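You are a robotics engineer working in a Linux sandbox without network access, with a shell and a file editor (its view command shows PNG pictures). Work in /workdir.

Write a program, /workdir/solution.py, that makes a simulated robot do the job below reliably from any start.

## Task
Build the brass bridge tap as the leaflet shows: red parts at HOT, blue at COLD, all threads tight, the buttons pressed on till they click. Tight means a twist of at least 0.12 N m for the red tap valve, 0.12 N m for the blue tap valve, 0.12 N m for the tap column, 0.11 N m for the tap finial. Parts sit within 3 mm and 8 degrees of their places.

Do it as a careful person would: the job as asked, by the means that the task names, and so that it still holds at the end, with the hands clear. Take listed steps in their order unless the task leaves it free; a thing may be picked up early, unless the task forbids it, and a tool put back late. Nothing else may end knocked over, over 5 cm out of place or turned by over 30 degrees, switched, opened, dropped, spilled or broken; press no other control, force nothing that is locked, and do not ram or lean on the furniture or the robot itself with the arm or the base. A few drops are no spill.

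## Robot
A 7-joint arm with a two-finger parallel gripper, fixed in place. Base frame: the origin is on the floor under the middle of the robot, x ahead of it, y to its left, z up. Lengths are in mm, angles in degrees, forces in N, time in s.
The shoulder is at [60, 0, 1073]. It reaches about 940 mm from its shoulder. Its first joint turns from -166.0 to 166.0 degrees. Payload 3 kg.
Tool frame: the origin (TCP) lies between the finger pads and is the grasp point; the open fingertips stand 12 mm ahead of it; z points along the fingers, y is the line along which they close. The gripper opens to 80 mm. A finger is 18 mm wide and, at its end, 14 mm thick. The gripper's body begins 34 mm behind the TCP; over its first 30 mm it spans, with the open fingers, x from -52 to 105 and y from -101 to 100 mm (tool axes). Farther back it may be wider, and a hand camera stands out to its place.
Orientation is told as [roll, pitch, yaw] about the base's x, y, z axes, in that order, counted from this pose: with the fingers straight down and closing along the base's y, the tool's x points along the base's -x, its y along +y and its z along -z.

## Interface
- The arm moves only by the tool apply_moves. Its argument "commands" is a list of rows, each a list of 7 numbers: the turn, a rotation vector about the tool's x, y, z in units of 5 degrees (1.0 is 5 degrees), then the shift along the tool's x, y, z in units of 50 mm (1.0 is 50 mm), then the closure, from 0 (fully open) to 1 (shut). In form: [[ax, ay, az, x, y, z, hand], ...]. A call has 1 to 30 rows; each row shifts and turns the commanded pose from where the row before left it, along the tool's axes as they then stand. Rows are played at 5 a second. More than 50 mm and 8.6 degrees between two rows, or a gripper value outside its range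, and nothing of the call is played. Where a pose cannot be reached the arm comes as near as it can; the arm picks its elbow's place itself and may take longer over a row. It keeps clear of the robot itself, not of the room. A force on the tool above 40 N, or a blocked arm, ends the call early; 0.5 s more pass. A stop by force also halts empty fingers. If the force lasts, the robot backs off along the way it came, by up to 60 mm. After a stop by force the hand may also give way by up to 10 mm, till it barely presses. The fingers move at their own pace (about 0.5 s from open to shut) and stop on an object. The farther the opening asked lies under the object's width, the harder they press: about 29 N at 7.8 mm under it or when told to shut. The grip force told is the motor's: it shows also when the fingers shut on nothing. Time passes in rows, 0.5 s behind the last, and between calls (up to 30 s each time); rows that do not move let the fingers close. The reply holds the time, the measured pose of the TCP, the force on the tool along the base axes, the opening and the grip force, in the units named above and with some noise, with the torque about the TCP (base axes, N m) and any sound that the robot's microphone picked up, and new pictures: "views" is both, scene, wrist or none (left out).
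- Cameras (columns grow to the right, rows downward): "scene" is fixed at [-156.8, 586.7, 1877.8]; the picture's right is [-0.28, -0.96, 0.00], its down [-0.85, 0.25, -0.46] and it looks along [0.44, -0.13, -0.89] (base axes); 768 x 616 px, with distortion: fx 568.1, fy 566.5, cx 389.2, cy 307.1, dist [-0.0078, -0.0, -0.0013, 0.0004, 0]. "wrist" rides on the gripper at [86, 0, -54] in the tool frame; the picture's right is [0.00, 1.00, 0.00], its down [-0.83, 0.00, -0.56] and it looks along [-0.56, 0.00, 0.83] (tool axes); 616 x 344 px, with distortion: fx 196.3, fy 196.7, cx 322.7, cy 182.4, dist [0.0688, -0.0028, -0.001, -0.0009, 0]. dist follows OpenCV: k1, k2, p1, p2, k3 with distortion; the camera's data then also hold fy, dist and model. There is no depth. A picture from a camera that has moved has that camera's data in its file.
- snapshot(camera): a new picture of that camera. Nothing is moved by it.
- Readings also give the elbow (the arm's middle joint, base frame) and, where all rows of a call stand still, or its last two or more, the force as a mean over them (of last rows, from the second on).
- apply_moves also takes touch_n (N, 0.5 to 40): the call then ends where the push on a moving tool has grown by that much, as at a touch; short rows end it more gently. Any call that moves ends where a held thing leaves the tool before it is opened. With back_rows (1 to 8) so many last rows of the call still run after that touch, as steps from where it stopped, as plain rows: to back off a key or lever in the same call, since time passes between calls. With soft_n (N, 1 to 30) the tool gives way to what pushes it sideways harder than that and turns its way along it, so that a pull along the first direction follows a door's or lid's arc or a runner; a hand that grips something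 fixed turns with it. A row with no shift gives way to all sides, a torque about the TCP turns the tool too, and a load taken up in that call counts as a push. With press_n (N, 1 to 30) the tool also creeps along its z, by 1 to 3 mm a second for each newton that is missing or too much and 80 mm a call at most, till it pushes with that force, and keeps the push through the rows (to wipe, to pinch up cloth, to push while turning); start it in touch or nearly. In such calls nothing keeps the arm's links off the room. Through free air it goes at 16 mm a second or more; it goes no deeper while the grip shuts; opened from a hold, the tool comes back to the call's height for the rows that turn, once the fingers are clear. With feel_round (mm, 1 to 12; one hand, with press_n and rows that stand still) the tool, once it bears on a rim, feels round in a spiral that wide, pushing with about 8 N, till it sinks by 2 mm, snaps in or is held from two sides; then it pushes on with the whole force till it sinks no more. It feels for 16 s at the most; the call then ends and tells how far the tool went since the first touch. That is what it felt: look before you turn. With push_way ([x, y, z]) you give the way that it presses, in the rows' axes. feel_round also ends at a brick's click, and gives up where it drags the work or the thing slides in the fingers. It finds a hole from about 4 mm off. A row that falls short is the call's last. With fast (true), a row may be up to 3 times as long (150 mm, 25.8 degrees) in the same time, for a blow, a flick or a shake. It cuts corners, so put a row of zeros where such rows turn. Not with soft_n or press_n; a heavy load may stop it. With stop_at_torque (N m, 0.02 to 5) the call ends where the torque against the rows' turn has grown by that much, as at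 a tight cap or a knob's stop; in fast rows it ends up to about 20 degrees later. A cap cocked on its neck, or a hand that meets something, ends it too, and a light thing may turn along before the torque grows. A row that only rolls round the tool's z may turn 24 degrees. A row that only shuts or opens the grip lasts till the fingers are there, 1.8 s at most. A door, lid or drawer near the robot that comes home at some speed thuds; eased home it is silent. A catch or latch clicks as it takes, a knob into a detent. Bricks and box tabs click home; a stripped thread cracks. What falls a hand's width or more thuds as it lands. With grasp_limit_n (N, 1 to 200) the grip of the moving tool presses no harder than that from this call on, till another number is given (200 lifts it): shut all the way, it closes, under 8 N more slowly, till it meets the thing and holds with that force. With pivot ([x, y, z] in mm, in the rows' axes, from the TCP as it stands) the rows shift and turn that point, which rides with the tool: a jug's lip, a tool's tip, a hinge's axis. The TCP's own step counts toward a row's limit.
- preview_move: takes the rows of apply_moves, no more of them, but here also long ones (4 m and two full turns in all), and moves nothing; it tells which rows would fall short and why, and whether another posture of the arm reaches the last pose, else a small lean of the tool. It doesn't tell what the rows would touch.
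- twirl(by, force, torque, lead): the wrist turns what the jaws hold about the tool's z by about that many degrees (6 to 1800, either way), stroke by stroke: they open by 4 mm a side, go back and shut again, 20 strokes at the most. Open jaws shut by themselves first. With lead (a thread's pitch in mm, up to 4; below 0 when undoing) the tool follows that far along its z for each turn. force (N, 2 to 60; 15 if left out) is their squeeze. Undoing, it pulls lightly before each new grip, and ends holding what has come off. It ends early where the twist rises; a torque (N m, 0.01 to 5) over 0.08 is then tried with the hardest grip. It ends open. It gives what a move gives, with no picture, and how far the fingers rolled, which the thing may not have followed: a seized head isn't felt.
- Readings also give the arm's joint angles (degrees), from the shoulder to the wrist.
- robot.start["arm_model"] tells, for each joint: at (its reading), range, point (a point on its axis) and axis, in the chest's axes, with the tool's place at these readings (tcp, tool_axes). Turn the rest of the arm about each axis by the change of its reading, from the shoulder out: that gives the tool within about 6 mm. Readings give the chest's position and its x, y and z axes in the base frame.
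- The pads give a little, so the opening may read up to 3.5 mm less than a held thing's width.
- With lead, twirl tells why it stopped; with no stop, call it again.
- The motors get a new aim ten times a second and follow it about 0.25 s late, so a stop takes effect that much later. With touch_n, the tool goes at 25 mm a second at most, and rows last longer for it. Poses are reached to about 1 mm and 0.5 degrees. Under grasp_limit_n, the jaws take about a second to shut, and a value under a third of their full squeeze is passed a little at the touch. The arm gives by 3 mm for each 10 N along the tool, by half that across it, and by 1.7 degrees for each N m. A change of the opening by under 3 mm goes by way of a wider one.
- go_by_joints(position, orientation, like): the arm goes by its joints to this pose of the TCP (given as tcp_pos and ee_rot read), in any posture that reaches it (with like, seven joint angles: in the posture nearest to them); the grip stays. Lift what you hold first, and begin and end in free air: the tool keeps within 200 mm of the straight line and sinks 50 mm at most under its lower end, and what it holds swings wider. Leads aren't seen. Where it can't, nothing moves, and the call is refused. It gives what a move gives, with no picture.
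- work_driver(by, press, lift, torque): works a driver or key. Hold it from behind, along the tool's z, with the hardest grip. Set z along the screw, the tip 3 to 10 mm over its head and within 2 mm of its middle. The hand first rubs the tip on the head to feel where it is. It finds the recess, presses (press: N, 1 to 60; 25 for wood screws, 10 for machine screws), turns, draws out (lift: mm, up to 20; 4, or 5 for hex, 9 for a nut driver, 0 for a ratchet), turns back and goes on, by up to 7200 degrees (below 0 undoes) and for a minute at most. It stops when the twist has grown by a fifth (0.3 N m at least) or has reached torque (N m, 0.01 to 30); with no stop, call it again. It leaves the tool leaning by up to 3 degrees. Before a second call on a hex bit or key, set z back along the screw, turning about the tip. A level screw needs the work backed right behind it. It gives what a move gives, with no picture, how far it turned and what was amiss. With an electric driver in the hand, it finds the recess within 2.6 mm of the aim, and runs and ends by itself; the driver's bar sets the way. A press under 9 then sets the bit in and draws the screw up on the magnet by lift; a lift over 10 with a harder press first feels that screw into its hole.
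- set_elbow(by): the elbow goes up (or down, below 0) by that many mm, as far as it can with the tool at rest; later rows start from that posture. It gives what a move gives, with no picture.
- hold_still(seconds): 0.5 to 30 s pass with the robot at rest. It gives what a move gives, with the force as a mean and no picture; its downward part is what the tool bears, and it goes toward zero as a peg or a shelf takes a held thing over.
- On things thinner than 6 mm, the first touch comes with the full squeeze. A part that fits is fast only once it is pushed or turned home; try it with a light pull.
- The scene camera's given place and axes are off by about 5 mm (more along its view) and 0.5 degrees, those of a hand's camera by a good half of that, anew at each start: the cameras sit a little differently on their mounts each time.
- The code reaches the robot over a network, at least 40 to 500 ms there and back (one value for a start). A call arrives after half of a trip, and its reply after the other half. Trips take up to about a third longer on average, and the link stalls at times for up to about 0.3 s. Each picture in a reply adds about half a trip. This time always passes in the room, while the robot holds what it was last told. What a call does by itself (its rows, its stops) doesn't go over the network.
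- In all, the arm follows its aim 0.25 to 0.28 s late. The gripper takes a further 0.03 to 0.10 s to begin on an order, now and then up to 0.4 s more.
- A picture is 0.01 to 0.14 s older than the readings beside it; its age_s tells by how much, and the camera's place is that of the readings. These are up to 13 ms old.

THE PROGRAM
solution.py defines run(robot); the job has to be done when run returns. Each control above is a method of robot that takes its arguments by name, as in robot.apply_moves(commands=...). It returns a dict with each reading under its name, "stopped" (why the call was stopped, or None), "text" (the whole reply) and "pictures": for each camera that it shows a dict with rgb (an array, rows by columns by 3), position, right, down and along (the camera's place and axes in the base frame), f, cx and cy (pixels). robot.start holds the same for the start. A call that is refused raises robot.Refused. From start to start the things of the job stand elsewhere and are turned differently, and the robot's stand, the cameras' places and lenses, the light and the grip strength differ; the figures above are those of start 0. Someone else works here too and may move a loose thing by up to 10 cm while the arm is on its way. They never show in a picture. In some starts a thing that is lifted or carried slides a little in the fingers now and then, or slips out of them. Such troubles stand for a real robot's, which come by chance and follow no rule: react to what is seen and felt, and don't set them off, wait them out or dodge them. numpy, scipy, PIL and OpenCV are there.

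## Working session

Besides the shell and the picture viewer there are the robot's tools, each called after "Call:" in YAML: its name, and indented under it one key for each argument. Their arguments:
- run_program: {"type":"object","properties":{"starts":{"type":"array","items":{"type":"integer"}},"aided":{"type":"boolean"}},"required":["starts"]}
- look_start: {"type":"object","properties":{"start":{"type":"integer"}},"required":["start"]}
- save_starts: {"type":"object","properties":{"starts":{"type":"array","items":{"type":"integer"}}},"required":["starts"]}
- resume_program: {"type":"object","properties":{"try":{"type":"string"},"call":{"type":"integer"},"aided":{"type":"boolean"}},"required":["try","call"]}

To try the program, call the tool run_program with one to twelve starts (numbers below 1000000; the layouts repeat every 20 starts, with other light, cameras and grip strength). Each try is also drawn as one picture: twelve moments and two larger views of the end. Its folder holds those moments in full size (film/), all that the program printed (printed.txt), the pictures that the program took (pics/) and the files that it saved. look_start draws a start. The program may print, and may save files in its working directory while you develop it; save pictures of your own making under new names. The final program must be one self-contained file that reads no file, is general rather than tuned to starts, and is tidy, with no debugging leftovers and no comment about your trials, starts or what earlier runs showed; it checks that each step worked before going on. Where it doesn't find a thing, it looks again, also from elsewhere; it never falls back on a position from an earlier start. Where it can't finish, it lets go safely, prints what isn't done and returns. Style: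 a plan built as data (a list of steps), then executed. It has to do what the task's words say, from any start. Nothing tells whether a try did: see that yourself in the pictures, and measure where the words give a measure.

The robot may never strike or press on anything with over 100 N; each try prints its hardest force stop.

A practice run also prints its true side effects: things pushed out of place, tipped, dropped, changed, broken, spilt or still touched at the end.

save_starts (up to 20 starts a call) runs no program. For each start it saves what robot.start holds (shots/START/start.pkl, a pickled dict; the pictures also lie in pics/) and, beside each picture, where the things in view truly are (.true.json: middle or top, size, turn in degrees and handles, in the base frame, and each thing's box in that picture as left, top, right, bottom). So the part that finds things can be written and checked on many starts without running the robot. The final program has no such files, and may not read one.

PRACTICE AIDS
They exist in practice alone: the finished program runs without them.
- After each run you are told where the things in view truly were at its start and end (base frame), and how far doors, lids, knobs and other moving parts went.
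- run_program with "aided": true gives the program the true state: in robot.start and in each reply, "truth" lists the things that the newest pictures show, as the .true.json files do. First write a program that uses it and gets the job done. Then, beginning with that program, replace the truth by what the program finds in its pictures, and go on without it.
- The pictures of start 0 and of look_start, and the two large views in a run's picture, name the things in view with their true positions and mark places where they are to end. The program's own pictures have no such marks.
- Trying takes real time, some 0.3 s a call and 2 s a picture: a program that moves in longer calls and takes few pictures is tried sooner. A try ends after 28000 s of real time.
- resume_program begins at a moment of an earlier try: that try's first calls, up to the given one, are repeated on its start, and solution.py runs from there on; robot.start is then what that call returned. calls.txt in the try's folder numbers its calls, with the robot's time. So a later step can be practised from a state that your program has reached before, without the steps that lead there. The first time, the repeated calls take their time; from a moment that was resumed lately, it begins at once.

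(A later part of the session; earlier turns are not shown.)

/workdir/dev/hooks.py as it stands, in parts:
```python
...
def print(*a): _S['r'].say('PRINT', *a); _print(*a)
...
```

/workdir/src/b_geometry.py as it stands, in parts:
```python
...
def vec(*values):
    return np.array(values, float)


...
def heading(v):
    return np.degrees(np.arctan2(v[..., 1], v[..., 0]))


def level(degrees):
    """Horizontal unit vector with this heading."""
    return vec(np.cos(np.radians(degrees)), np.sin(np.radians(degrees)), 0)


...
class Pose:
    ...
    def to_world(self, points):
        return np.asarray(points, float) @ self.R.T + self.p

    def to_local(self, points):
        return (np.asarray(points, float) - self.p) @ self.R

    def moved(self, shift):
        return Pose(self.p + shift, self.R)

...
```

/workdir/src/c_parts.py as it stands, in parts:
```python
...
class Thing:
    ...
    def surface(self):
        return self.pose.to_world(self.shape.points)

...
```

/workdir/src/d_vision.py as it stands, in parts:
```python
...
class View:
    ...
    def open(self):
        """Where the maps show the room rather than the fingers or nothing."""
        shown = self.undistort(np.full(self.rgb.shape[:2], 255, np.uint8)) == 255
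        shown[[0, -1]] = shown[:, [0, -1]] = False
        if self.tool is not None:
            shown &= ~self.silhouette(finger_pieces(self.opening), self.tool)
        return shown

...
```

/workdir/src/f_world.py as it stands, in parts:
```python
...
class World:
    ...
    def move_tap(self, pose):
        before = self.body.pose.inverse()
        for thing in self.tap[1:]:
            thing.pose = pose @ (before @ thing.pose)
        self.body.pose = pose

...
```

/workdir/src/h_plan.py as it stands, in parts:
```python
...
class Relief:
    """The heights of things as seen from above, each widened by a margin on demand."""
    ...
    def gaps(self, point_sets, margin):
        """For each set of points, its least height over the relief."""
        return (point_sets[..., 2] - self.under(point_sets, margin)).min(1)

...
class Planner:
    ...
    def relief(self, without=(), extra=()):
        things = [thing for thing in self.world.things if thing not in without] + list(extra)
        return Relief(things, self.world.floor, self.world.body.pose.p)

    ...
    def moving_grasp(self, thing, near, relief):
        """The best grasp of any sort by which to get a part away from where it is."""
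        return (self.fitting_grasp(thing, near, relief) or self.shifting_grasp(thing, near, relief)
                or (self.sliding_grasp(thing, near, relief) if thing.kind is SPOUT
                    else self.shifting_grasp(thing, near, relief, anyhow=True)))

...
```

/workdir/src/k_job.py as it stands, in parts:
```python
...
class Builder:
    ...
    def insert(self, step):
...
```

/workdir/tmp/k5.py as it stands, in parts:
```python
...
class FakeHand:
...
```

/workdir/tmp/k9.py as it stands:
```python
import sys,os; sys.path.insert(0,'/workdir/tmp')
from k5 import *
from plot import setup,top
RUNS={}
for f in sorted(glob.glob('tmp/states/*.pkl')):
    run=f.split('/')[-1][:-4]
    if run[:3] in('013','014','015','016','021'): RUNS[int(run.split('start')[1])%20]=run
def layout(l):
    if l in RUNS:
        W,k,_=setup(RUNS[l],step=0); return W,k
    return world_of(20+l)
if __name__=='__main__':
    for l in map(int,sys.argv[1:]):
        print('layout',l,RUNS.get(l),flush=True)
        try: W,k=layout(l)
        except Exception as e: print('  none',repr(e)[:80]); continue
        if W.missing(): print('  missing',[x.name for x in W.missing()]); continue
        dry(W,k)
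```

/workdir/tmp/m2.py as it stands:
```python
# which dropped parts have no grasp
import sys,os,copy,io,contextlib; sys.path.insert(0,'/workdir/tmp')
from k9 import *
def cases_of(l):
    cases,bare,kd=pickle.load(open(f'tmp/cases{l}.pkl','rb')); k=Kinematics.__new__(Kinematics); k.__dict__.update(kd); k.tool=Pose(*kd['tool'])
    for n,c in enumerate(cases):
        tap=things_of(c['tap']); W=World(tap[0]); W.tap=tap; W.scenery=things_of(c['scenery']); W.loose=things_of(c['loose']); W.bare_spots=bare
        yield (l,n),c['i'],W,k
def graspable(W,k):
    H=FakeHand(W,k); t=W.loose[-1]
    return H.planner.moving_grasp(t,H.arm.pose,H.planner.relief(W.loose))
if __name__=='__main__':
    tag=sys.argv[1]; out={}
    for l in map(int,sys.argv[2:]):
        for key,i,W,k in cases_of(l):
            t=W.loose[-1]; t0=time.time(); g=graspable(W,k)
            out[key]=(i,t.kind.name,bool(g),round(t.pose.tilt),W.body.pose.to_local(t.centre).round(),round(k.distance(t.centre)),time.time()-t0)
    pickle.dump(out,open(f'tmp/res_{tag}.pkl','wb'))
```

Call:
run_program:
  starts: [120,121,122,123,124,125,126,127,128,129,130,131]

```text
start 120: the program ran to its end; ended at 1285 s after 529 calls; force stops 0; side effects: none; picture: runs/028_start120/film.png
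truly, at the start (base frame, mm): bridge tap body middle [494.0, 590.0, 949.0], turned -28.0 degrees; valve seat middle [435.0, 472.0, 910.0], turned -123.0 degrees; valve cover middle [404.0, 411.0, 917.0], turned -165.0 degrees; cross handle middle [589.0, 235.0, 924.0], turned -13.0 degrees; valve seat middle [186.0, 654.0, 928.0], turned 85.0 degrees; valve cover middle [426.0, 338.0, 917.0], turned 180.0 degrees; cross handle middle [694.0, 124.0, 912.0], turned -112.0 degrees; spout seal middle [501.0, 329.0, 920.0], turned -23.0 degrees; swan spout middle [661.0, 364.0, 948.0], turned 45.0 degrees; spout seal middle [598.0, 355.0, 920.0], turned -83.0 degrees; red tap valve middle [351.0, 477.0, 933.0], turned 7.0 degrees; red tap button middle [318.0, 669.0, 930.0], turned -117.0 degrees; blue tap valve middle [71.0, 733.0, 933.0], turned -81.0 degrees; blue tap button middle [245.0, 556.0, 912.0], turned -4.0 degrees; tap column middle [404.0, 778.0, 968.0], turned -138.0 degrees; tap finial middle [260.0, 841.0, 921.0], turned -107.0 degrees
truly, at the end (base frame, mm): bridge tap body middle [494.0, 591.0, 949.0], turned -28.0 degrees; valve cover middle [420.0, 630.0, 1007.0], turned -123.0 degrees; cross handle middle [420.0, 630.0, 1029.0], turned 62.0 degrees; valve cover middle [569.0, 551.0, 1007.0], turned -140.0 degrees; cross handle middle [569.0, 551.0, 1029.0], turned -28.0 degrees; spout seal middle [495.0, 591.0, 1100.0], turned -79.0 degrees; swan spout middle [463.0, 529.0, 1093.0], turned -27.0 degrees; spout seal middle [494.0, 591.0, 1054.0], turned -133.0 degrees; red tap button middle [419.0, 630.0, 1045.0], turned -105.0 degrees; blue tap button middle [569.0, 551.0, 1045.0], turned -29.0 degrees; tap column middle [494.0, 591.0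, 1050.0], turned 13.0 degrees; tap finial middle [494.0, 590.0, 1122.0], turned -116.0 degrees; leaflet middle [645.0, 735.0, 1037.0], turned -45.0 degrees; parts board middle [622.0, 304.0, 924.0], turned -45.0 degrees
cover at HOT: the fingers closed to 28 mm on the cover
The tap is built.

start 121: the program ran to its end; ended at 1107 s after 470 calls; force stops 0; side effects: none; picture: runs/028_start121/film.png
truly, at the start (base frame, mm): bridge tap body middle [233.0, 544.0, 949.0], turned -45.0 degrees; valve seat middle [50.0, 479.0, 910.0], turned -176.0 degrees; valve cover middle [188.0, 441.0, 917.0], turned 126.0 degrees; cross handle middle [390.0, 170.0, 919.0], turned 95.0 degrees; valve seat middle [116.0, 518.0, 910.0], turned 2.0 degrees; valve cover middle [406.0, 503.0, 917.0], turned 180.0 degrees; cross handle middle [547.0, 227.0, 912.0], turned -5.0 degrees; spout seal middle [211.0, 349.0, 908.0], turned -131.0 degrees; swan spout middle [316.0, 326.0, 944.0], turned 42.0 degrees; spout seal middle [351.0, 377.0, 920.0], turned -93.0 degrees; red tap valve middle [72.0, 542.0, 933.0], turned 65.0 degrees; red tap button middle [3.0, 689.0, 930.0], turned 44.0 degrees; blue tap valve middle [106.0, 768.0, 933.0], turned 160.0 degrees; blue tap button middle [-92.0, 764.0, 912.0], turned -60.0 degrees; tap column middle [17.0, 845.0, 968.0], turned -66.0 degrees; tap finial middle [97.0, 449.0, 921.0], turned -86.0 degrees
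truly, at the end (base frame, mm): bridge tap body middle [233.0, 544.0, 949.0], turned -45.0 degrees; valve cover middle [174.0, 604.0, 1007.0], turned 155.0 degrees; cross handle middle [293.0, 484.0, 1029.0], turned 45.0 degrees; valve cover middle [292.0, 483.0, 1007.0], turned 171.0 degrees; cross handle middle [173.0, 604.0, 1029.0], turned 135.0 degrees; spout seal middle [233.0, 544.0, 1100.0], turned 162.0 degrees; swan spout middle [185.0, 494.0, 1093.0], turned -44.0 degrees; spout seal middle [233.0, 544.0, 1054.0], turned -111.0 degrees; red tap button middle [173.0, 604.0, 1045.0], turned 53.0 degrees; blue tap button middle [293.0, 484.0, 1045.0], turned -35.0 degrees; tap column middle [233.0, 544.0, 1050.0], turned -141.0 degrees; tap finial middle [233.0, 544.0, 1122.0], turned -131.0 degrees; leaflet middle [356.0, 777.0, 1037.0], turned -45.0 degrees; parts board middle [410.0, 304.0, 924.0], turned -45.0 degrees
The tap is built.

start 122: the program ran to its end; ended at 1210 s after 529 calls; force stops 0; side effects: none; picture: runs/028_start122/film.png
truly, at the start (base frame, mm): bridge tap body middle [298.0, 523.0, 949.0], turned -41.0 degrees; valve seat middle [223.0, 779.0, 910.0], turned -58.0 degrees; valve cover middle [387.0, 265.0, 929.0], turned -83.0 degrees; cross handle middle [477.0, 233.0, 924.0], turned -30.0 degrees; valve seat middle [142.0, 838.0, 910.0], turned 96.0 degrees; valve cover middle [518.0, 487.0, 917.0], turned 10.0 degrees; cross handle middle [557.0, 80.0, 912.0], turned 164.0 degrees; spout seal middle [432.0, 306.0, 920.0], turned -133.0 degrees; swan spout middle [551.0, 330.0, 948.0], turned 48.0 degrees; spout seal middle [675.0, 264.0, 916.0], turned -114.0 degrees; red tap valve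 middle [183.0, 456.0, 933.0], turned -125.0 degrees; red tap button middle [121.0, 723.0, 930.0], turned -29.0 degrees; blue tap valve middle [315.0, 333.0, 933.0], turned 179.0 degrees; blue tap button middle [72.0, 591.0, 930.0], turned -83.0 degrees; tap column middle [-14.0, 753.0, 968.0], turned 77.0 degrees; tap finial middle [343.0, 663.0, 921.0], turned 139.0 degrees
truly, at the end (base frame, mm): bridge tap body middle [298.0, 522.0, 949.0], turned -41.0 degrees; valve cover middle [362.0, 466.0, 1007.0], turned -27.0 degrees; cross handle middle [234.0, 578.0, 1029.0], turned 48.0 degrees; valve cover middle [234.0, 578.0, 1007.0], turned -12.0 degrees; cross handle middle [361.0, 466.0, 1029.0], turned -129.0 degrees; spout seal middle [298.0, 522.0, 1054.0], turned -115.0 degrees; swan spout middle [252.0, 470.0, 1093.0], turned -41.0 degrees; spout seal middle [298.0, 522.0, 1100.0], turned -155.0 degrees; red tap button middle [234.0, 578.0, 1045.0], turned -37.0 degrees; blue tap button middle [361.0, 466.0, 1045.0], turned -123.0 degrees; tap column middle [298.0, 522.0, 1050.0], turned 179.0 degrees; tap finial middle [298.0, 522.0, 1122.0], turned 78.0 degrees; parts block middle [92.0, 665.0, 913.0], turned -43.0 degrees
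red valve at HOT: the red valve slipped out of the fingers
The tap is built.

start 123: the program ran to its end; ended at 1299 s after 495 calls; force stops 0; side effects: none; picture: runs/028_start123/film.png
truly, at the start (base frame, mm): bridge tap body middle [580.0, 116.0, 949.0], turned 172.0 degrees; valve seat middle [598.0, 278.0, 928.0], turned -171.0 degrees; valve cover middle [650.0, -18.0, 917.0], turned -117.0 degrees; cross handle middle [462.0, -394.0, 912.0], turned 12.0 degrees; valve seat middle [655.0, 332.0, 910.0], turned -174.0 degrees; valve cover middle [660.0, -346.0, 924.0], turned -119.0 degrees; cross handle middle [580.0, -120.0, 924.0], turned 104.0 degrees; spout seal middle [512.0, -123.0, 920.0], turned -135.0 degrees; swan spout middle [420.0, -76.0, 929.0], turned 179.0 degrees; spout seal middle [773.0, -232.0, 908.0], turned 0.0 degrees; red tap valve middle [517.0, 441.0, 933.0], turned -72.0 degrees; red tap button middle [583.0, 226.0, 912.0], turned 65.0 degrees; blue tap valve middle [419.0, 257.0, 933.0], turned 19.0 degrees; blue tap button middle [543.0, 289.0, 930.0], turned -123.0 degrees; tap column middle [620.0, 472.0, 968.0], turned 51.0 degrees; tap finial middle [679.0, 232.0, 921.0], turned 85.0 degrees
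truly, at the end (base frame, mm): bridge tap body middle [580.0, 115.0, 949.0], turned 172.0 degrees; valve cover middle [664.0, 103.0, 1007.0], turned -120.0 degrees; cross handle middle [495.0, 127.0, 1029.0], turned -9.0 degrees; valve cover middle [495.0, 127.0, 1007.0], turned 33.0 degrees; cross handle middle [664.0, 103.0, 1029.0], turned 82.0 degrees; spout seal middle [580.0, 115.0, 1100.0], turned -178.0 degrees; swan spout middle [589.0, 183.0, 1093.0], turned 172.0 degrees; spout seal middle [579.0, 115.0, 1054.0], turned 97.0 degrees; red tap button middle [664.0, 103.0, 1045.0], turned 56.0 degrees; blue tap button middle [495.0, 127.0, 1045.0], turned -116.0 degrees; tap column middle [580.0, 115.0, 1050.0], turned 102.0 degrees; tap finial middle [580.0, 115.0, 1122.0], turned -178.0 degrees; parts block middle [550.0, 320.0, 913.0], turned -90.0 degrees
The tap is built.

start 124: the program ran to its end; ended at 1093 s after 534 calls; force stops 0; side effects: none; picture: runs/028_start124/film.png
truly, at the start (base frame, mm): bridge tap body middle [358.0, 534.0, 949.0], turned -53.0 degrees; valve seat middle [217.0, 532.0, 910.0], turned -140.0 degrees; valve cover middle [655.0, 421.0, 917.0], turned -95.0 degrees; cross handle middle [260.0, 451.0, 912.0], turned 47.0 degrees; valve seat middle [339.0, 754.0, 910.0], turned 40.0 degrees; valve cover middle [499.0, 320.0, 929.0], turned -125.0 degrees; cross handle middle [492.0, 221.0, 924.0], turned -2.0 degrees; spout seal middle [693.0, 272.0, 917.0], turned 84.0 degrees; swan spout middle [573.0, 355.0, 948.0], turned 51.0 degrees; spout seal middle [329.0, 358.0, 908.0], turned -90.0 degrees; red tap valve middle [297.0, 789.0, 933.0], turned 81.0 degrees; red tap button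 middle [131.0, 735.0, 930.0], turned -41.0 degrees; blue tap valve middle [486.0, 613.0, 933.0], turned -44.0 degrees; blue tap button middle [111.0, 654.0, 930.0], turned -175.0 degrees; tap column middle [20.0, 724.0, 968.0], turned -106.0 degrees; tap finial middle [209.0, 486.0, 921.0], turned -41.0 degrees
truly, at the end (base frame, mm): bridge tap body middle [357.0, 534.0, 949.0], turned -53.0 degrees; valve cover middle [306.0, 603.0, 1007.0], turned -131.0 degrees; cross handle middle [407.0, 466.0, 1029.0], turned 36.0 degrees; valve cover middle [408.0, 465.0, 1007.0], turned -114.0 degrees; cross handle middle [306.0, 602.0, 1029.0], turned 37.0 degrees; spout seal middle [445.0, 413.0, 908.0], turned -58.0 degrees; swan spout middle [321.0, 474.0, 1092.0], turned -31.0 degrees; spout seal middle [357.0, 534.0, 1054.0], turned -10.0 degrees; red tap button middle [306.0, 602.0, 1045.0], turned -50.0 degrees; blue tap button middle [408.0, 466.0, 1045.0], turned -154.0 degrees; tap column middle [357.0, 534.0, 1050.0], turned 9.0 degrees; tap finial middle [442.0, 289.0, 933.0], turned -35.0 degrees; leaflet middle [546.0, 752.0, 1037.0], turned -45.0 degrees; parts board middle [541.0, 291.0, 924.0], turned -39.0 degrees
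cover at COLD: the cover slipped out of the fingers
seal at the middle post: the seal slipped out of the fingers
seal at the middle post: there is no way to grasp the seal
seal at the middle post: there is no way to grasp the seal
seal at the middle post: there is no way to grasp the seal
seal at the middle post: there is no way to grasp the seal
seal at the middle post: there is no way to grasp the seal
seal at the middle post: there is no way to grasp the seal
seal at the middle post: there is no way to grasp the seal
seal at the middle post: there is no way to grasp the seal
seal at the middle post: there is no way to grasp the seal
seal at the middle post: there is no way to grasp the seal
seal at the middle post: there is no way to grasp the seal
seal at the middle post: there is no way to grasp the seal
seal at the middle post: there is no way to grasp the seal
seal at the middle post: there is no way to grasp the seal
seal at the middle post: there is no way to grasp the seal
Giving up: the seal at the middle post does not come right
Not done: spout at the middle post, seal at the middle post, finial at the middle post

start 125: the program ran to its end; ended at 1473 s after 572 calls; force stops 0; side effects: none; picture: runs/028_start125/film.png
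truly, at the start (base frame, mm): bridge tap body middle [584.0, 184.0, 949.0], turned -39.0 degrees; valve seat middle [239.0, 322.0, 910.0], turned -53.0 degrees; valve cover middle [511.0, -33.0, 917.0], turned -134.0 degrees; cross handle middle [708.0, -18.0, 924.0], turned -126.0 degrees; valve seat middle [412.0, 346.0, 928.0], turned 70.0 degrees; valve cover middle [793.0, -263.0, 917.0], turned 34.0 degrees; cross handle middle [705.0, -228.0, 916.0], turned 56.0 degrees; spout seal middle [392.0, 82.0, 908.0], turned 156.0 degrees; swan spout middle [823.0, 34.0, 929.0], turned 27.0 degrees; spout seal middle [786.0, -171.0, 920.0], turned -124.0 degrees; red tap valve middle [442.0, 121.0, 933.0], turned 125.0 degrees; red tap button middle [450.0, 289.0, 914.0], turned -134.0 degrees; blue tap valve middle [395.0, 496.0, 933.0], turned -169.0 degrees; blue tap button middle [316.0, 298.0, 930.0], turned 78.0 degrees; tap column middle [354.0, 180.0, 968.0], turned -5.0 degrees; tap finial middle [200.0, 351.0, 921.0], turned -114.0 degrees
truly, at the end (base frame, mm): bridge tap body middle [582.0, 184.0, 949.0], turned -40.0 degrees; valve cover middle [516.0, 238.0, 1007.0], turned -147.0 degrees; cross handle middle [517.0, 239.0, 1029.0], turned -39.0 degrees; valve cover middle [648.0, 130.0, 1007.0], turned 127.0 degrees; cross handle middle [648.0, 130.0, 1029.0], turned 51.0 degrees; spout seal middle [583.0, 184.0, 1100.0], turned 21.0 degrees; swan spout middle [539.0, 131.0, 1093.0], turned -40.0 degrees; spout seal middle [583.0, 184.0, 1054.0], turned -109.0 degrees; red tap button middle [517.0, 238.0, 1045.0], turned 0.0 degrees; blue tap button middle [648.0, 130.0, 1045.0], turned 109.0 degrees; tap column middle [582.0, 184.0, 1050.0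], turned 121.0 degrees; tap finial middle [582.0, 184.0, 1122.0], turned -61.0 degrees; leaflet middle [658.0, 382.0, 1037.0], turned -43.0 degrees; parts board middle [728.0, -85.0, 924.0], turned -45.0 degrees
red valve at HOT: it does not get tight
handle at HOT: the handle slipped out of the fingers
The tap is built.

start 126: the program ran to its end; ended at 1206 s after 458 calls; force stops 0; side effects: none; picture: runs/028_start126/film.png
truly, at the start (base frame, mm): bridge tap body middle [414.0, 584.0, 949.0], turned -64.0 degrees; valve seat middle [283.0, 643.0, 910.0], turned 135.0 degrees; valve cover middle [317.0, 384.0, 917.0], turned 96.0 degrees; cross handle middle [363.0, 279.0, 912.0], turned 94.0 degrees; valve seat middle [86.0, 581.0, 910.0], turned -160.0 degrees; valve cover middle [657.0, 394.0, 917.0], turned 30.0 degrees; cross handle middle [542.0, 153.0, 924.0], turned -3.0 degrees; spout seal middle [701.0, 159.0, 908.0], turned -108.0 degrees; swan spout middle [578.0, 350.0, 948.0], turned 47.0 degrees; spout seal middle [513.0, 258.0, 920.0], turned -144.0 degrees; red tap valve middle [340.0, 468.0, 933.0], turned 167.0 degrees; red tap button middle [129.0, 849.0, 912.0], turned -178.0 degrees; blue tap valve middle [268.0, 763.0, 933.0], turned -71.0 degrees; blue tap button middle [100.0, 793.0, 912.0], turned 148.0 degrees; tap column middle [115.0, 539.0, 968.0], turned -167.0 degrees; tap finial middle [270.0, 474.0, 921.0], turned -77.0 degrees
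truly, at the end (base frame, mm): bridge tap body middle [413.0, 584.0, 949.0], turned -64.0 degrees; valve cover middle [376.0, 661.0, 1007.0], turned 147.0 degrees; cross handle middle [376.0, 660.0, 1029.0], turned 116.0 degrees; valve cover middle [450.0, 507.0, 1007.0], turned 76.0 degrees; cross handle middle [450.0, 507.0, 1029.0], turned 26.0 degrees; spout seal middle [413.0, 584.0, 1054.0], turned 16.0 degrees; swan spout middle [352.0, 553.0, 1093.0], turned -64.0 degrees; spout seal middle [414.0, 584.0, 1100.0], turned 153.0 degrees; red tap button middle [376.0, 660.0, 1045.0], turned -151.0 degrees; blue tap button middle [450.0, 507.0, 1045.0], turned 43.0 degrees; tap column middle [413.0, 584.0, 1050.0], turned 116.0 degrees; tap finial middle [413.0, 584.0, 1122.0], turned -46.0 degrees; leaflet middle [515.0, 780.0, 1037.0], turned -45.0 degrees; parts block middle [163.0, 686.0, 913.0], turned -45.0 degrees
The tap is built.

start 127: the program ran to its end; ended at 1247 s after 465 calls; force stops 0; side effects: none; picture: runs/028_start127/film.png
truly, at the start (base frame, mm): bridge tap body middle [617.0, 141.0, 949.0], turned 86.0 degrees; valve seat middle [525.0, 320.0, 928.0], turned -67.0 degrees; valve cover middle [470.0, -330.0, 917.0], turned 108.0 degrees; cross handle middle [491.0, 64.0, 912.0], turned 30.0 degrees; valve seat middle [493.0, 246.0, 910.0], turned -157.0 degrees; valve cover middle [692.0, -170.0, 920.0], turned 158.0 degrees; cross handle middle [550.0, -349.0, 912.0], turned 60.0 degrees; spout seal middle [434.0, -48.0, 908.0], turned 145.0 degrees; swan spout middle [714.0, -88.0, 929.0], turned 1.0 degrees; spout seal middle [634.0, -309.0, 915.0], turned 49.0 degrees; red tap valve middle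 [609.0, 556.0, 933.0], turned -151.0 degrees; red tap button middle [617.0, 491.0, 912.0], turned 101.0 degrees; blue tap valve middle [506.0, 557.0, 933.0], turned 105.0 degrees; blue tap button middle [570.0, 336.0, 930.0], turned -12.0 degrees; tap column middle [426.0, 449.0, 968.0], turned 173.0 degrees; tap finial middle [564.0, 421.0, 939.0], turned -20.0 degrees
truly, at the end (base frame, mm): bridge tap body middle [617.0, 141.0, 949.0], turned 86.0 degrees; valve cover middle [610.0, 56.0, 1007.0], turned -143.0 degrees; cross handle middle [610.0, 56.0, 1029.0], turned -5.0 degrees; valve cover middle [622.0, 225.0, 1007.0], turned -34.0 degrees; cross handle middle [622.0, 225.0, 1029.0], turned 86.0 degrees; spout seal middle [617.0, 141.0, 1054.0], turned 102.0 degrees; swan spout middle [685.0, 136.0, 1093.0], turned 86.0 degrees; spout seal middle [616.0, 141.0, 1100.0], turned 143.0 degrees; red tap button middle [611.0, 56.0, 1045.0], turned 167.0 degrees; blue tap button middle [622.0, 226.0, 1045.0], turned -37.0 degrees; tap column middle [617.0, 141.0, 1050.0], turned 97.0 degrees; tap finial middle [617.0, 141.0, 1122.0], turned 24.0 degrees; leaflet middle [857.0, 126.0, 1037.0], turned -88.0 degrees; parts board middle [555.0, -175.0, 924.0], turned -90.0 degrees
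cover at COLD: the cover slipped out of the fingers
handle at HOT: the handle slipped out of the fingers
The tap is built.

start 128: the program ran to its end; ended at 1450 s after 560 calls; force stops 0; side effects: none; picture: runs/028_start128/film.png
truly, at the start (base frame, mm): bridge tap body middle [650.0, 270.0, 949.0], turned -90.0 degrees; valve seat middle [738.0, 357.0, 910.0], turned -7.0 degrees; valve cover middle [478.0, 332.0, 917.0], turned -60.0 degrees; cross handle middle [618.0, -18.0, 924.0], turned -83.0 degrees; valve seat middle [733.0, 454.0, 910.0], turned 20.0 degrees; valve cover middle [741.0, -149.0, 929.0], turned -22.0 degrees; cross handle middle [654.0, -135.0, 924.0], turned -23.0 degrees; spout seal middle [581.0, -154.0, 915.0], turned 85.0 degrees; swan spout middle [741.0, -20.0, 948.0], turned -5.0 degrees; spout seal middle [549.0, 297.0, 908.0], turned 161.0 degrees; red tap valve middle [582.0, 605.0, 933.0], turned -107.0 degrees; red tap button middle [654.0, 438.0, 930.0], turned 179.0 degrees; blue tap valve middle [529.0, 608.0, 933.0], turned 21.0 degrees; blue tap button middle [615.0, 504.0, 930.0], turned -9.0 degrees; tap column middle [542.0, 368.0, 968.0], turned -40.0 degrees; tap finial middle [747.0, 548.0, 921.0], turned -165.0 degrees
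truly, at the end (base frame, mm): bridge tap body middle [649.0, 270.0, 949.0], turned -90.0 degrees; valve cover middle [649.0, 186.0, 1007.0], turned -45.0 degrees; cross handle middle [649.0, 355.0, 1029.0], turned -90.0 degrees; valve cover middle [648.0, 355.0, 1007.0], turned 30.0 degrees; cross handle middle [649.0, 185.0, 1029.0], turned 0.0 degrees; spout seal middle [650.0, 270.0, 1100.0], turned -75.0 degrees; swan spout middle [580.0, 269.0, 1093.0], turned -89.0 degrees; spout seal middle [649.0, 270.0, 1054.0], turned -129.0 degrees; red tap button middle [649.0, 355.0, 1045.0], turned -109.0 degrees; blue tap button middle [649.0, 185.0, 1045.0], turned 23.0 degrees; tap column middle [649.0, 270.0, 1050.0], turned 4.0 degrees; tap finial middle [649.0, 270.0, 1122.0], turned 58.0 degrees; parts board middle [670.0, -28.0, 924.0], turned -95.0 degrees; leaflet middle [903.0, 305.0, 1037.0], turned -93.0 degrees
seal at the middle post: the seal slipped out of the fingers
The tap is built.

start 129: the program ran to its end; ended at 1409 s after 484 calls; force stops 0; side effects: none; picture: runs/028_start129/film.png
truly, at the start (base frame, mm): bridge tap body middle [384.0, 531.0, 949.0], turned -42.0 degrees; valve seat middle [309.0, 740.0, 910.0], turned -85.0 degrees; valve cover middle [657.0, 312.0, 929.0], turned -49.0 degrees; cross handle middle [449.0, 319.0, 924.0], turned -41.0 degrees; valve seat middle [151.0, 607.0, 928.0], turned 45.0 degrees; valve cover middle [337.0, 347.0, 917.0], turned -131.0 degrees; cross handle middle [660.0, 165.0, 912.0], turned 40.0 degrees; spout seal middle [676.0, 435.0, 908.0], turned -123.0 degrees; swan spout middle [446.0, 622.0, 929.0], turned -130.0 degrees; spout seal middle [508.0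, 370.0, 920.0], turned 1.0 degrees; red tap valve middle [267.0, 501.0, 933.0], turned -45.0 degrees; red tap button middle [113.0, 798.0, 912.0], turned -130.0 degrees; blue tap valve middle [300.0, 413.0, 933.0], turned -128.0 degrees; blue tap button middle [62.0, 680.0, 930.0], turned -108.0 degrees; tap column middle [9.0, 722.0, 968.0], turned 158.0 degrees; tap finial middle [101.0, 562.0, 921.0], turned -179.0 degrees
truly, at the end (base frame, mm): bridge tap body middle [384.0, 530.0, 949.0], turned -42.0 degrees; valve cover middle [321.0, 587.0, 1007.0], turned -76.0 degrees; cross handle middle [321.0, 587.0, 1029.0], turned -42.0 degrees; valve cover middle [447.0, 473.0, 1007.0], turned -141.0 degrees; cross handle middle [447.0, 473.0, 1029.0], turned 138.0 degrees; spout seal middle [384.0, 530.0, 1054.0], turned -49.0 degrees; swan spout middle [339.0, 478.0, 1093.0], turned -41.0 degrees; spout seal middle [385.0, 530.0, 1100.0], turned -52.0 degrees; red tap button middle [321.0, 587.0, 1045.0], turned -173.0 degrees; blue tap button middle [447.0, 473.0, 1045.0], turned -71.0 degrees; tap column middle [384.0, 530.0, 1050.0], turned -105.0 degrees; tap finial middle [384.0, 530.0, 1122.0], turned 108.0 degrees; parts board middle [552.0, 304.0, 924.0], turned -45.0 degrees; leaflet middle [552.0, 745.0, 1037.0], turned -40.0 degrees
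finial at the middle post: the finial slipped out of the fingers
The tap is built.

start 130: the program ran to its end; ended at 1324 s after 575 calls; force stops 0; side effects: none; picture: runs/028_start130/film.png
truly, at the start (base frame, mm): bridge tap body middle [250.0, 585.0, 949.0], turned -53.0 degrees; valve seat middle [-45.0, 672.0, 910.0], turned 145.0 degrees; valve cover middle [163.0, 473.0, 917.0], turned -76.0 degrees; cross handle middle [378.0, 403.0, 924.0], turned 120.0 degrees; valve seat middle [128.0, 869.0, 910.0], turned 178.0 degrees; valve cover middle [417.0, 336.0, 929.0], turned -170.0 degrees; cross handle middle [535.0, 338.0, 924.0], turned 125.0 degrees; spout seal middle [390.0, 631.0, 908.0], turned 150.0 degrees; swan spout middle [537.0, 446.0, 948.0], turned 44.0 degrees; spout seal middle [347.0, 279.0, 908.0], turned 163.0 degrees; red tap valve middle [19.0, 600.0, 933.0], turned 98.0 degrees; red tap button middle [164.0, 846.0, 912.0], turned -138.0 degrees; blue tap valve middle [270.0, 748.0, 933.0], turned 50.0 degrees; blue tap button middle [75.0, 737.0, 930.0], turned -44.0 degrees; tap column middle [-50.0, 792.0, 968.0], turned 59.0 degrees; tap finial middle [97.0, 598.0, 914.0], turned 45.0 degrees
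truly, at the end (base frame, mm): bridge tap body middle [249.0, 585.0, 949.0], turned -53.0 degrees; valve cover middle [300.0, 517.0, 1007.0], turned -72.0 degrees; cross handle middle [300.0, 517.0, 1029.0], turned -143.0 degrees; valve cover middle [197.0, 652.0, 1007.0], turned -155.0 degrees; cross handle middle [198.0, 652.0, 1029.0], turned -142.0 degrees; spout seal middle [250.0, 585.0, 1100.0], turned 104.0 degrees; swan spout middle [195.0, 542.0, 1093.0], turned -52.0 degrees; spout seal middle [250.0, 585.0, 1054.0], turned -117.0 degrees; red tap button middle [198.0, 652.0, 1045.0], turned 170.0 degrees; blue tap button middle [301.0, 517.0, 1045.0], turned -120.0 degrees; tap column middle [249.0, 585.0, 1050.0], turned -2.0 degrees; tap finial middle [249.0, 585.0, 1122.0], turned -81.0 degrees; leaflet middle [549.0, 675.0, 1037.0], turned -49.0 degrees; parts board middle [498.0, 386.0, 924.0], turned -45.0 degrees
handle at COLD: the handle slipped out of the fingers
The tap is built.

start 131: the program ran to its end; ended at 1568 s after 585 calls; force stops 1, the hardest at 40 N; side effects: none; picture: runs/028_start131/film.png
truly, at the start (base frame, mm): bridge tap body middle [647.0, -358.0, 949.0], turned -131.0 degrees; valve seat middle [842.0, -183.0, 928.0], turned 167.0 degrees; valve cover middle [377.0, -357.0, 917.0], turned 79.0 degrees; cross handle middle [280.0, -509.0, 919.0], turned 3.0 degrees; valve seat middle [762.0, -370.0, 910.0], turned -139.0 degrees; valve cover middle [512.0, -322.0, 917.0], turned -24.0 degrees; cross handle middle [300.0, -627.0, 912.0], turned -28.0 degrees; spout seal middle [603.0, -562.0, 908.0], turned -141.0 degrees; swan spout middle [514.0, -572.0, 935.0], turned -141.0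 degrees; spout seal middle [448.0, -463.0, 920.0], turned 105.0 degrees; red tap valve middle [648.0, -194.0, 933.0], turned 125.0 degrees; red tap button middle [714.0, -130.0, 930.0], turned 49.0 degrees; blue tap valve middle [942.0, -10.0, 933.0], turned -150.0 degrees; blue tap button middle [735.0, -22.0, 912.0], turned 74.0 degrees; tap column middle [550.0, -268.0, 968.0], turned 43.0 degrees; tap finial middle [896.0, -192.0, 921.0], turned -105.0 degrees
truly, at the end (base frame, mm): bridge tap body middle [644.0, -355.0, 949.0], turned -130.0 degrees; valve cover middle [699.0, -290.0, 1007.0], turned 48.0 degrees; cross handle middle [699.0, -290.0, 1029.0], turned 50.0 degrees; valve cover middle [590.0, -421.0, 1007.0], turned -71.0 degrees; cross handle middle [590.0, -420.0, 1029.0], turned -40.0 degrees; spout seal middle [644.0, -355.0, 1054.0], turned -85.0 degrees; swan spout middle [591.0, -311.0, 1093.0], turned -130.0 degrees; spout seal middle [645.0, -355.0, 1100.0], turned 143.0 degrees; red tap button middle [699.0, -290.0, 1045.0], turned 11.0 degrees; blue tap button middle [589.0, -420.0, 1045.0], turned 8.0 degrees; tap column middle [644.0, -355.0, 1050.0], turned 143.0 degrees; tap finial middle [644.0, -355.0, 1122.0], turned 107.0 degrees; parts board middle [418.0, -531.0, 924.0], turned -136.0 degrees; leaflet middle [842.0, -520.0, 1037.0], turned -137.0 degrees
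The tap is built.
```

```bash
cd /workdir; ls runs/028_start124/pics | tail -8; cat runs/028_start124/pics/$(ls runs/028_start124/pics | grep json | tail -1); grep -n twirl runs/028_start125/calls.txt; grep -n -i "stop\|force" runs/028_start131/calls.txt | head; python - <<'E'
import cv2,glob,numpy as np
f=sorted(glob.glob('runs/028_start124/pics/*wrist.png'))
cv2.imwrite('tmp/a.png',np.vstack([cv2.resize(cv2.imread(x),None,fx=2,fy=2) for x in f[-2:]]))
E
```

```text
575_wrist.json
575_wrist.png
578_wrist.json
578_wrist.png
581_wrist.json
581_wrist.png
584_wrist.json
584_wrist.png
{"position": [453.5, 529.4, 1070.5], "right": [0.6832, 0.7302, -0.0043], "down": [0.6065, -0.5641, 0.5602], "along": [0.4067, -0.3853, -0.8283], "f": 196.3, "cx": 322.7, "cy": 182.4, "fy": 196.7, "dist": [0.0688, -0.0028, -0.001, -0.0009, 0], "model": "radial", "age_s": 0.08}183:183 337.7 s twirl
184:184 339.8 s twirl
185:185 342.0 s twirl
186:186 344.2 s twirl
187:187 346.4 s twirl
188:188 348.6 s twirl
189:189 350.7 s twirl
247:247 503.4 s twirl
276:276 618.3 s twirl
433:433 924.8 s twirl
434:434 965.8 s twirl
539:539 1197.0 s twirl
540:540 1257.2 s twirl
541:541 1330.4 s twirl
542:542 1396.3 s twirl
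543:543 1426.9 s twirl
```

View /workdir/tmp/a.png

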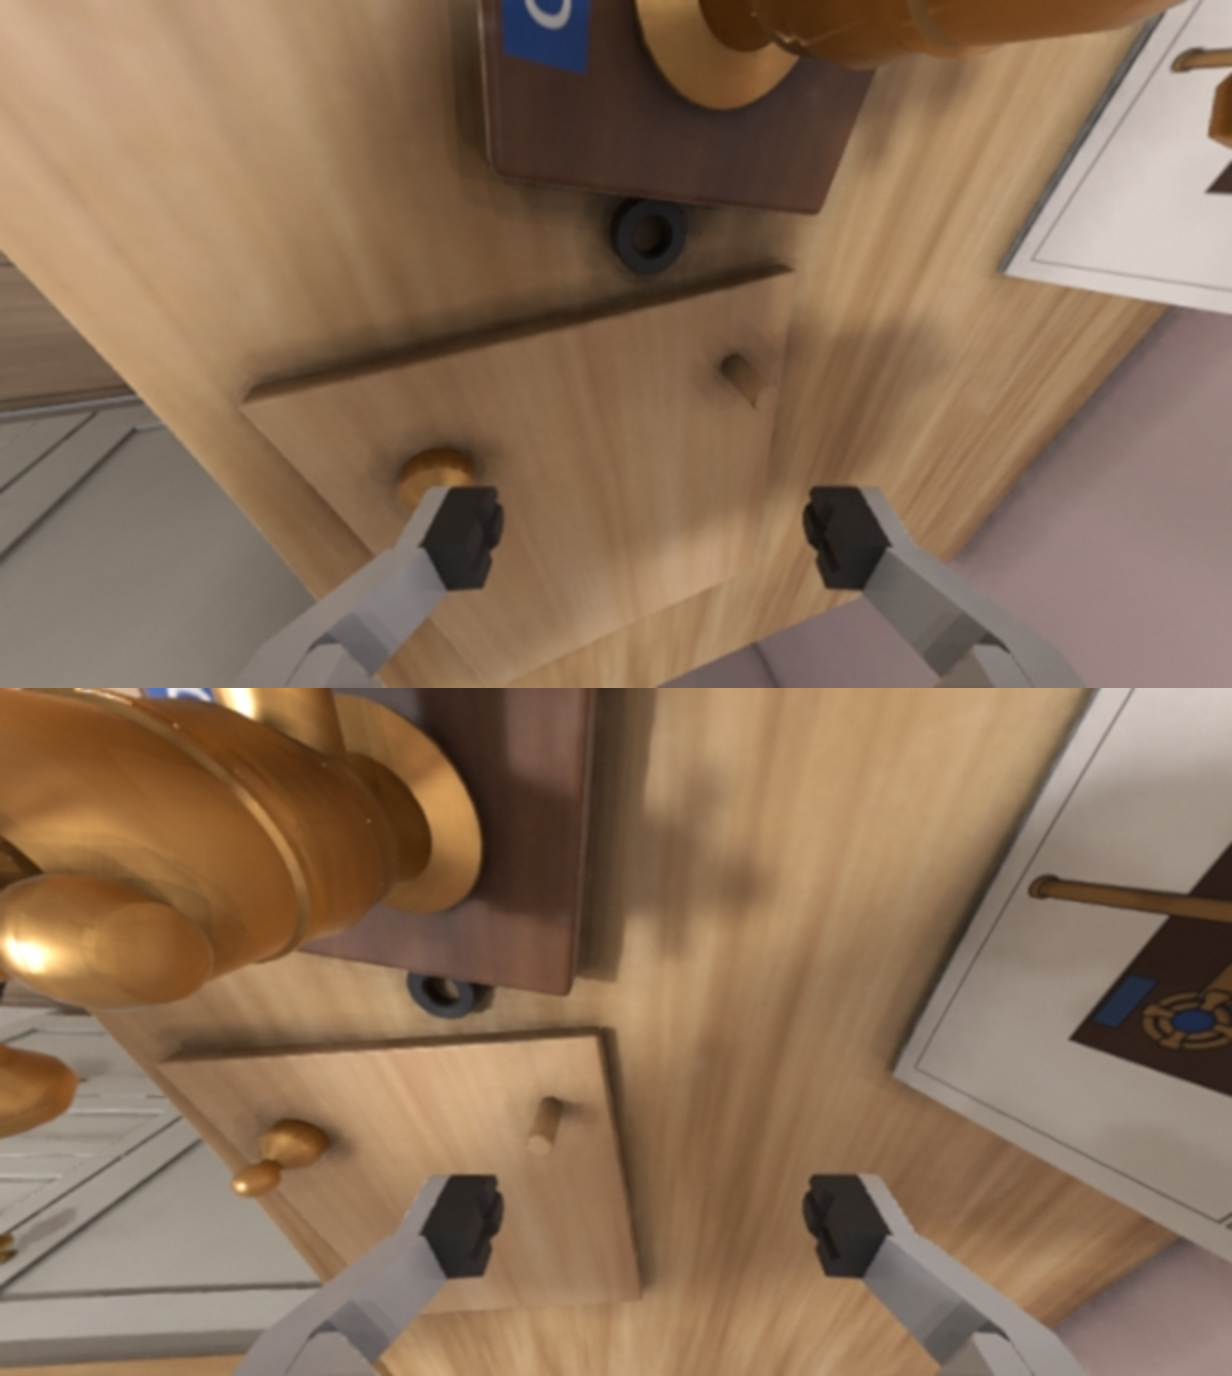

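```bash
cd /workdir && sed -n 168,200p runs/028_start125/calls.txt | tr '\n' ';'; python - <<'E'
import cv2,glob,numpy as np
f=[x for x in sorted(glob.glob('runs/028_start125/pics/*wrist.png')) if 170<=int(x.split('/')[-1][:3])<=205][:6]; print(f)
ims=[cv2.putText(cv2.imread(x),x.split('/')[-1][:3],(5,20),0,.7,(0,255,255),2) for x in f]; ims+=[ims[0]*0]*(6-len(ims))
cv2.imwrite('tmp/a.png',np.vstack([np.hstack(ims[i:i+2]) for i in (0,2,4)]))
E
cat > tmp/n5.py <<'E'
import sys,collections; sys.path.insert(0,'/workdir/tmp')
from m2 import *
R={}
for t in ('c0','c1'): R.update(pickle.load(open(f'tmp/res_{t}.pkl','rb')))
def tight(W,k):
    H=FakeHand(W,k); t=W.loose[-1]; r=H.planner.relief(W.loose); w=r.widen
    r.widen=lambda m: w(m*0.4 if m<10 else m)
    return H.planner.moving_grasp(t,H.arm.pose,r)
def shifted(W,k):
    t=W.loose[-1]; p0=W.body.pose; x,y,z=p0.to_local(t.centre)
    if abs(x)<135 and abs(y)<55: return 'onplate'
    rel=Relief(W.scenery+[t],W.floor,p0.p); P=np.vstack([u.surface[::9] for u in W.tap]); away=heading(p0.to_world(vec(np.clip(x,-85,85),0,0))-t.centre)
    for da in (0,30,-30,60,-60,90,-90):
        d=level(away+da)
        if rel.gaps(P[None]+np.outer([12,24,36],d)[:,None],1.5).min()>-3:
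            W.move_tap(p0.moved(36*d)); g=graspable(W,k); W.move_tap(p0)
            return bool(g)
    return 'stuck'
if __name__=='__main__':
  pick=[k for k,v in R.items() if not v[2] and k[0]%2==int(sys.argv[1])]
  tot=collections.Counter()
  for l in sorted({k[0] for k in pick}):
    for key,i,W,k in cases_of(l):
        if key not in pick: continue
        a=bool(tight(W,k)); b=shifted(W,k); tot[a,b]+=1
        print(key,i,W.loose[-1].kind.name,R[key][4],R[key][5],a,b,flush=True)
  print(tot)
E
(OMP_NUM_THREADS=1 timeout 500 python tmp/n5.py 0 > tmp/n3_0.txt 2>&1 & OMP_NUM_THREADS=1 timeout 500 python tmp/n5.py 1 > tmp/n3_1.txt 2>&1; wait); tail -qn1 tmp/n3_0.txt tmp/n3_1.txt
```

```text
168 295.2 s apply_moves;169 296.7 s apply_moves;170 298.4 s apply_moves;171 299.5 s apply_moves;172 301.2 s apply_moves;173 306.7 s apply_moves;174 306.9 s snapshot;175 308.7 s apply_moves;176 310.1 s apply_moves;177 311.6 s apply_moves;178 312.8 s apply_moves;179 312.9 s snapshot;180 314.7 s apply_moves;181 315.8 s apply_moves;182 317.3 s apply_moves;183 337.7 s twirl;184 339.8 s twirl;185 342.0 s twirl;186 344.2 s twirl;187 346.4 s twirl;188 348.6 s twirl;189 350.7 s twirl;190 352.3 s apply_moves;191 353.6 s apply_moves;192 353.7 s snapshot;193 355.4 s apply_moves;194 355.6 s snapshot;195 358.4 s apply_moves;196 358.5 s snapshot;197 360.9 s apply_moves;198 361.0 s snapshot;199 363.9 s apply_moves;200 364.1 s snapshot;['runs/028_start125/pics/173_wrist.png', 'runs/028_start125/pics/176_wrist.png', 'runs/028_start125/pics/185_wrist.png', 'runs/028_start125/pics/192_wrist.png', 'runs/028_start125/pics/194_wrist.png', 'runs/028_start125/pics/196_wrist.png']
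Counter({(False, 'onplate'): 34, (False, False): 15, (False, True): 11, (True, 'onplate'): 10, (True, True): 6, (True, False): 1})
Counter({(False, 'onplate'): 24, (False, False): 13, (True, True): 12, (True, 'onplate'): 10, (False, True): 9})
```

View /workdir/tmp/a.png

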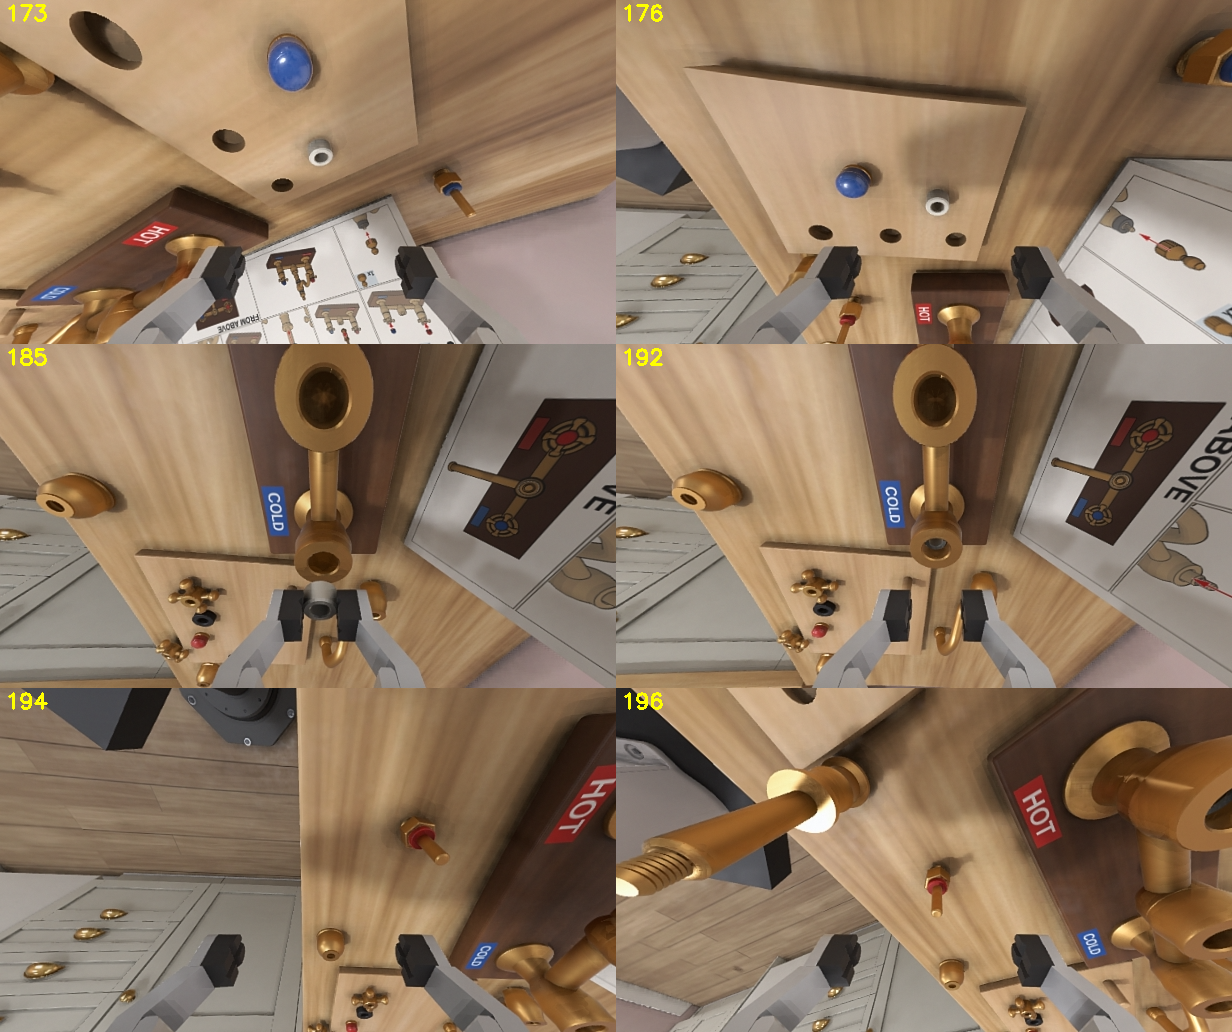

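```bash
cd /workdir && python - <<'E'
import cv2,glob,numpy as np
f=[x for x in sorted(glob.glob('runs/028_start125/pics/*wrist.png')) if 197<=int(x.split('/')[-1][:3])][:10]; print([x[-13:-10] for x in f])
f=[f[i] for i in (0,1,2,3,4,6)]
ims=[cv2.putText(cv2.imread(x),x.split('/')[-1][:3],(5,20),0,.7,(0,255,255),2) for x in f]; ims+=[ims[0]*0]*(6-len(ims))
cv2.imwrite('tmp/a.png',np.vstack([np.hstack(ims[i:i+2]) for i in (0,2,4)]))
E
grep -v onplate tmp/n3_0.txt tmp/n3_1.txt -h | cut -c1-80
```

```text
['205', '211', '225', '228', '230', '232', '234', '236', '244', '251']
(2, 95) 11 seal [-38. 160.   4.] 738 False False
(2, 101) 12 spout [ 73. 153.  13.] 708 False False
(6, 3) 0 seat [-146.   -2.    6.] 772 False True
(6, 97) 12 spout [94. 65. 24.] 697 False True
(6, 104) 13 seal [67. 85.  4.] 726 False False
(6, 108) 13 seal [  37. -129.    4.] 557 False True
(8, 1) 0 seat [-69.  66.   6.] 739 True True
(8, 18) 2 red valve [232. 336.  11.] 928 False False
(8, 79) 9 blue button [-62. 151.   8.] 812 True False
(8, 113) 14 finial [-35. 146.  10.] 797 False False
(8, 117) 14 finial [ -7. -76.  10.] 585 False True
(10, 103) 12 spout [ 60. -86.  13.] 509 True True
(10, 118) 14 finial [ 66. -71.  10.] 518 False False
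(12, 64) 8 red button [-153.   11.    8.] 661 True True
(12, 95) 11 seal [ 2. 71.  4.] 655 False True
(12, 103) 12 spout [-10. 138.  24.] 724 False True
(12, 106) 13 seal [116. -82.   4.] 482 False True
(14, 66) 8 red button [-92.  71.  10.] 732 True True
(14, 90) 11 seal [ 38. 122.   4.] 763 False False
(14, 94) 11 seal [ 90. 117.   4.] 756 False True
(14, 104) 13 seal [ 74. -83.   4.] 556 False False
(14, 108) 13 seal [61. 94.  4.] 734 False False
(14, 119) 14 finial [-52.  70.  18.] 723 False False
(16, 89) 11 seal [-36. 165.   4.] 707 False False
(16, 104) 13 seal [ 23. -76.  13.] 460 False False
(16, 107) 13 seal [-40.  76.   4.] 624 True True
(16, 108) 13 seal [-58.  70.  13.] 625 True True
(16, 115) 14 finial [-13. 166.  10.] 701 False False
(16, 116) 14 finial [ -2. -82.  18.] 464 False True
(18, 7) 0 seat [ 71. -95.   6.] 732 False True
(18, 64) 8 red button [ 29. -82.   8.] 712 False False
(18, 65) 8 red button [113. -68.  10.] 714 False True
(18, 71) 8 red button [ 39. -94.   8.] 725 False False
(1, 31) 3 blue valve [-355.  217.   11.] 952 False False
(1, 114) 14 finial [-31.  76.  10.] 653 False True
(1, 116) 14 finial [15. 74. 10.] 632 False True
(3, 69) 8 red button [ 73. -71.  10.] 498 True True
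(3, 99) 12 spout [86. 75. 24.] 427 True True
(5, 9) 1 seat [66. 83.  6.] 660 False False
(5, 16) 2 red valve [-103.   77.   11.] 580 True True
(5, 70) 8 red button [-77.  70.   8.] 583 False False
(5, 106) 13 seal [ 44. -91.   4.] 508 False False
(5, 119) 14 finial [-61.  90.  10.] 608 False False
(7, 64) 8 red button [  47. -120.   10.] 703 True True
(7, 67) 8 red button [-75. -76.  10.] 630 True True
(7, 73) 9 blue button [ 125. -121.    8.] 732 True True
(7, 76) 9 blue button [   3. -113.   10.] 683 True True
(7, 93) 11 seal [-151.   -5.    4.] 550 True True
(7, 115) 14 finial [ -17. -137.   10.] 701 False False
(9, 91) 11 seal [121. 168.   4.] 778 False True
(9, 108) 13 seal [ 6. 78.  4.] 696 False False
(9, 110) 13 seal [-29. -75.   4.] 553 False True
(9, 113) 14 finial [-15. -76.  10.] 550 False True
(11, 1) 0 seat [-108.   66.    6.] 776 True True
(11, 91) 11 seal [ 51. 144.  13.] 824 False False
(11, 92) 11 seal [53. 89.  4.] 768 False False
(13, 99) 12 spout [-20.  99.  13.] 703 False False
(13, 107) 13 seal [122. 157.   4.] 747 False False
(13, 117) 14 finial [38. 78. 10.] 673 False True
(15, 69) 8 red button [-147.   -6.    8.] 609 True True
(15, 74) 9 blue button [-152.   -6.   10.] 611 True True
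(15, 76) 9 blue button [-160.  -19.   10.] 603 True True
(15, 116) 14 finial [-17. -86.  10.] 489 False True
(15, 117) 14 finial [-12. -69.  10.] 504 False True
(17, 104) 13 seal [ 91. -68.  13.] 540 False False
(17, 112) 14 finial [ 23. -89.  10.] 540 False False
(17, 114) 14 finial [101. 163.  10.] 765 False True
```

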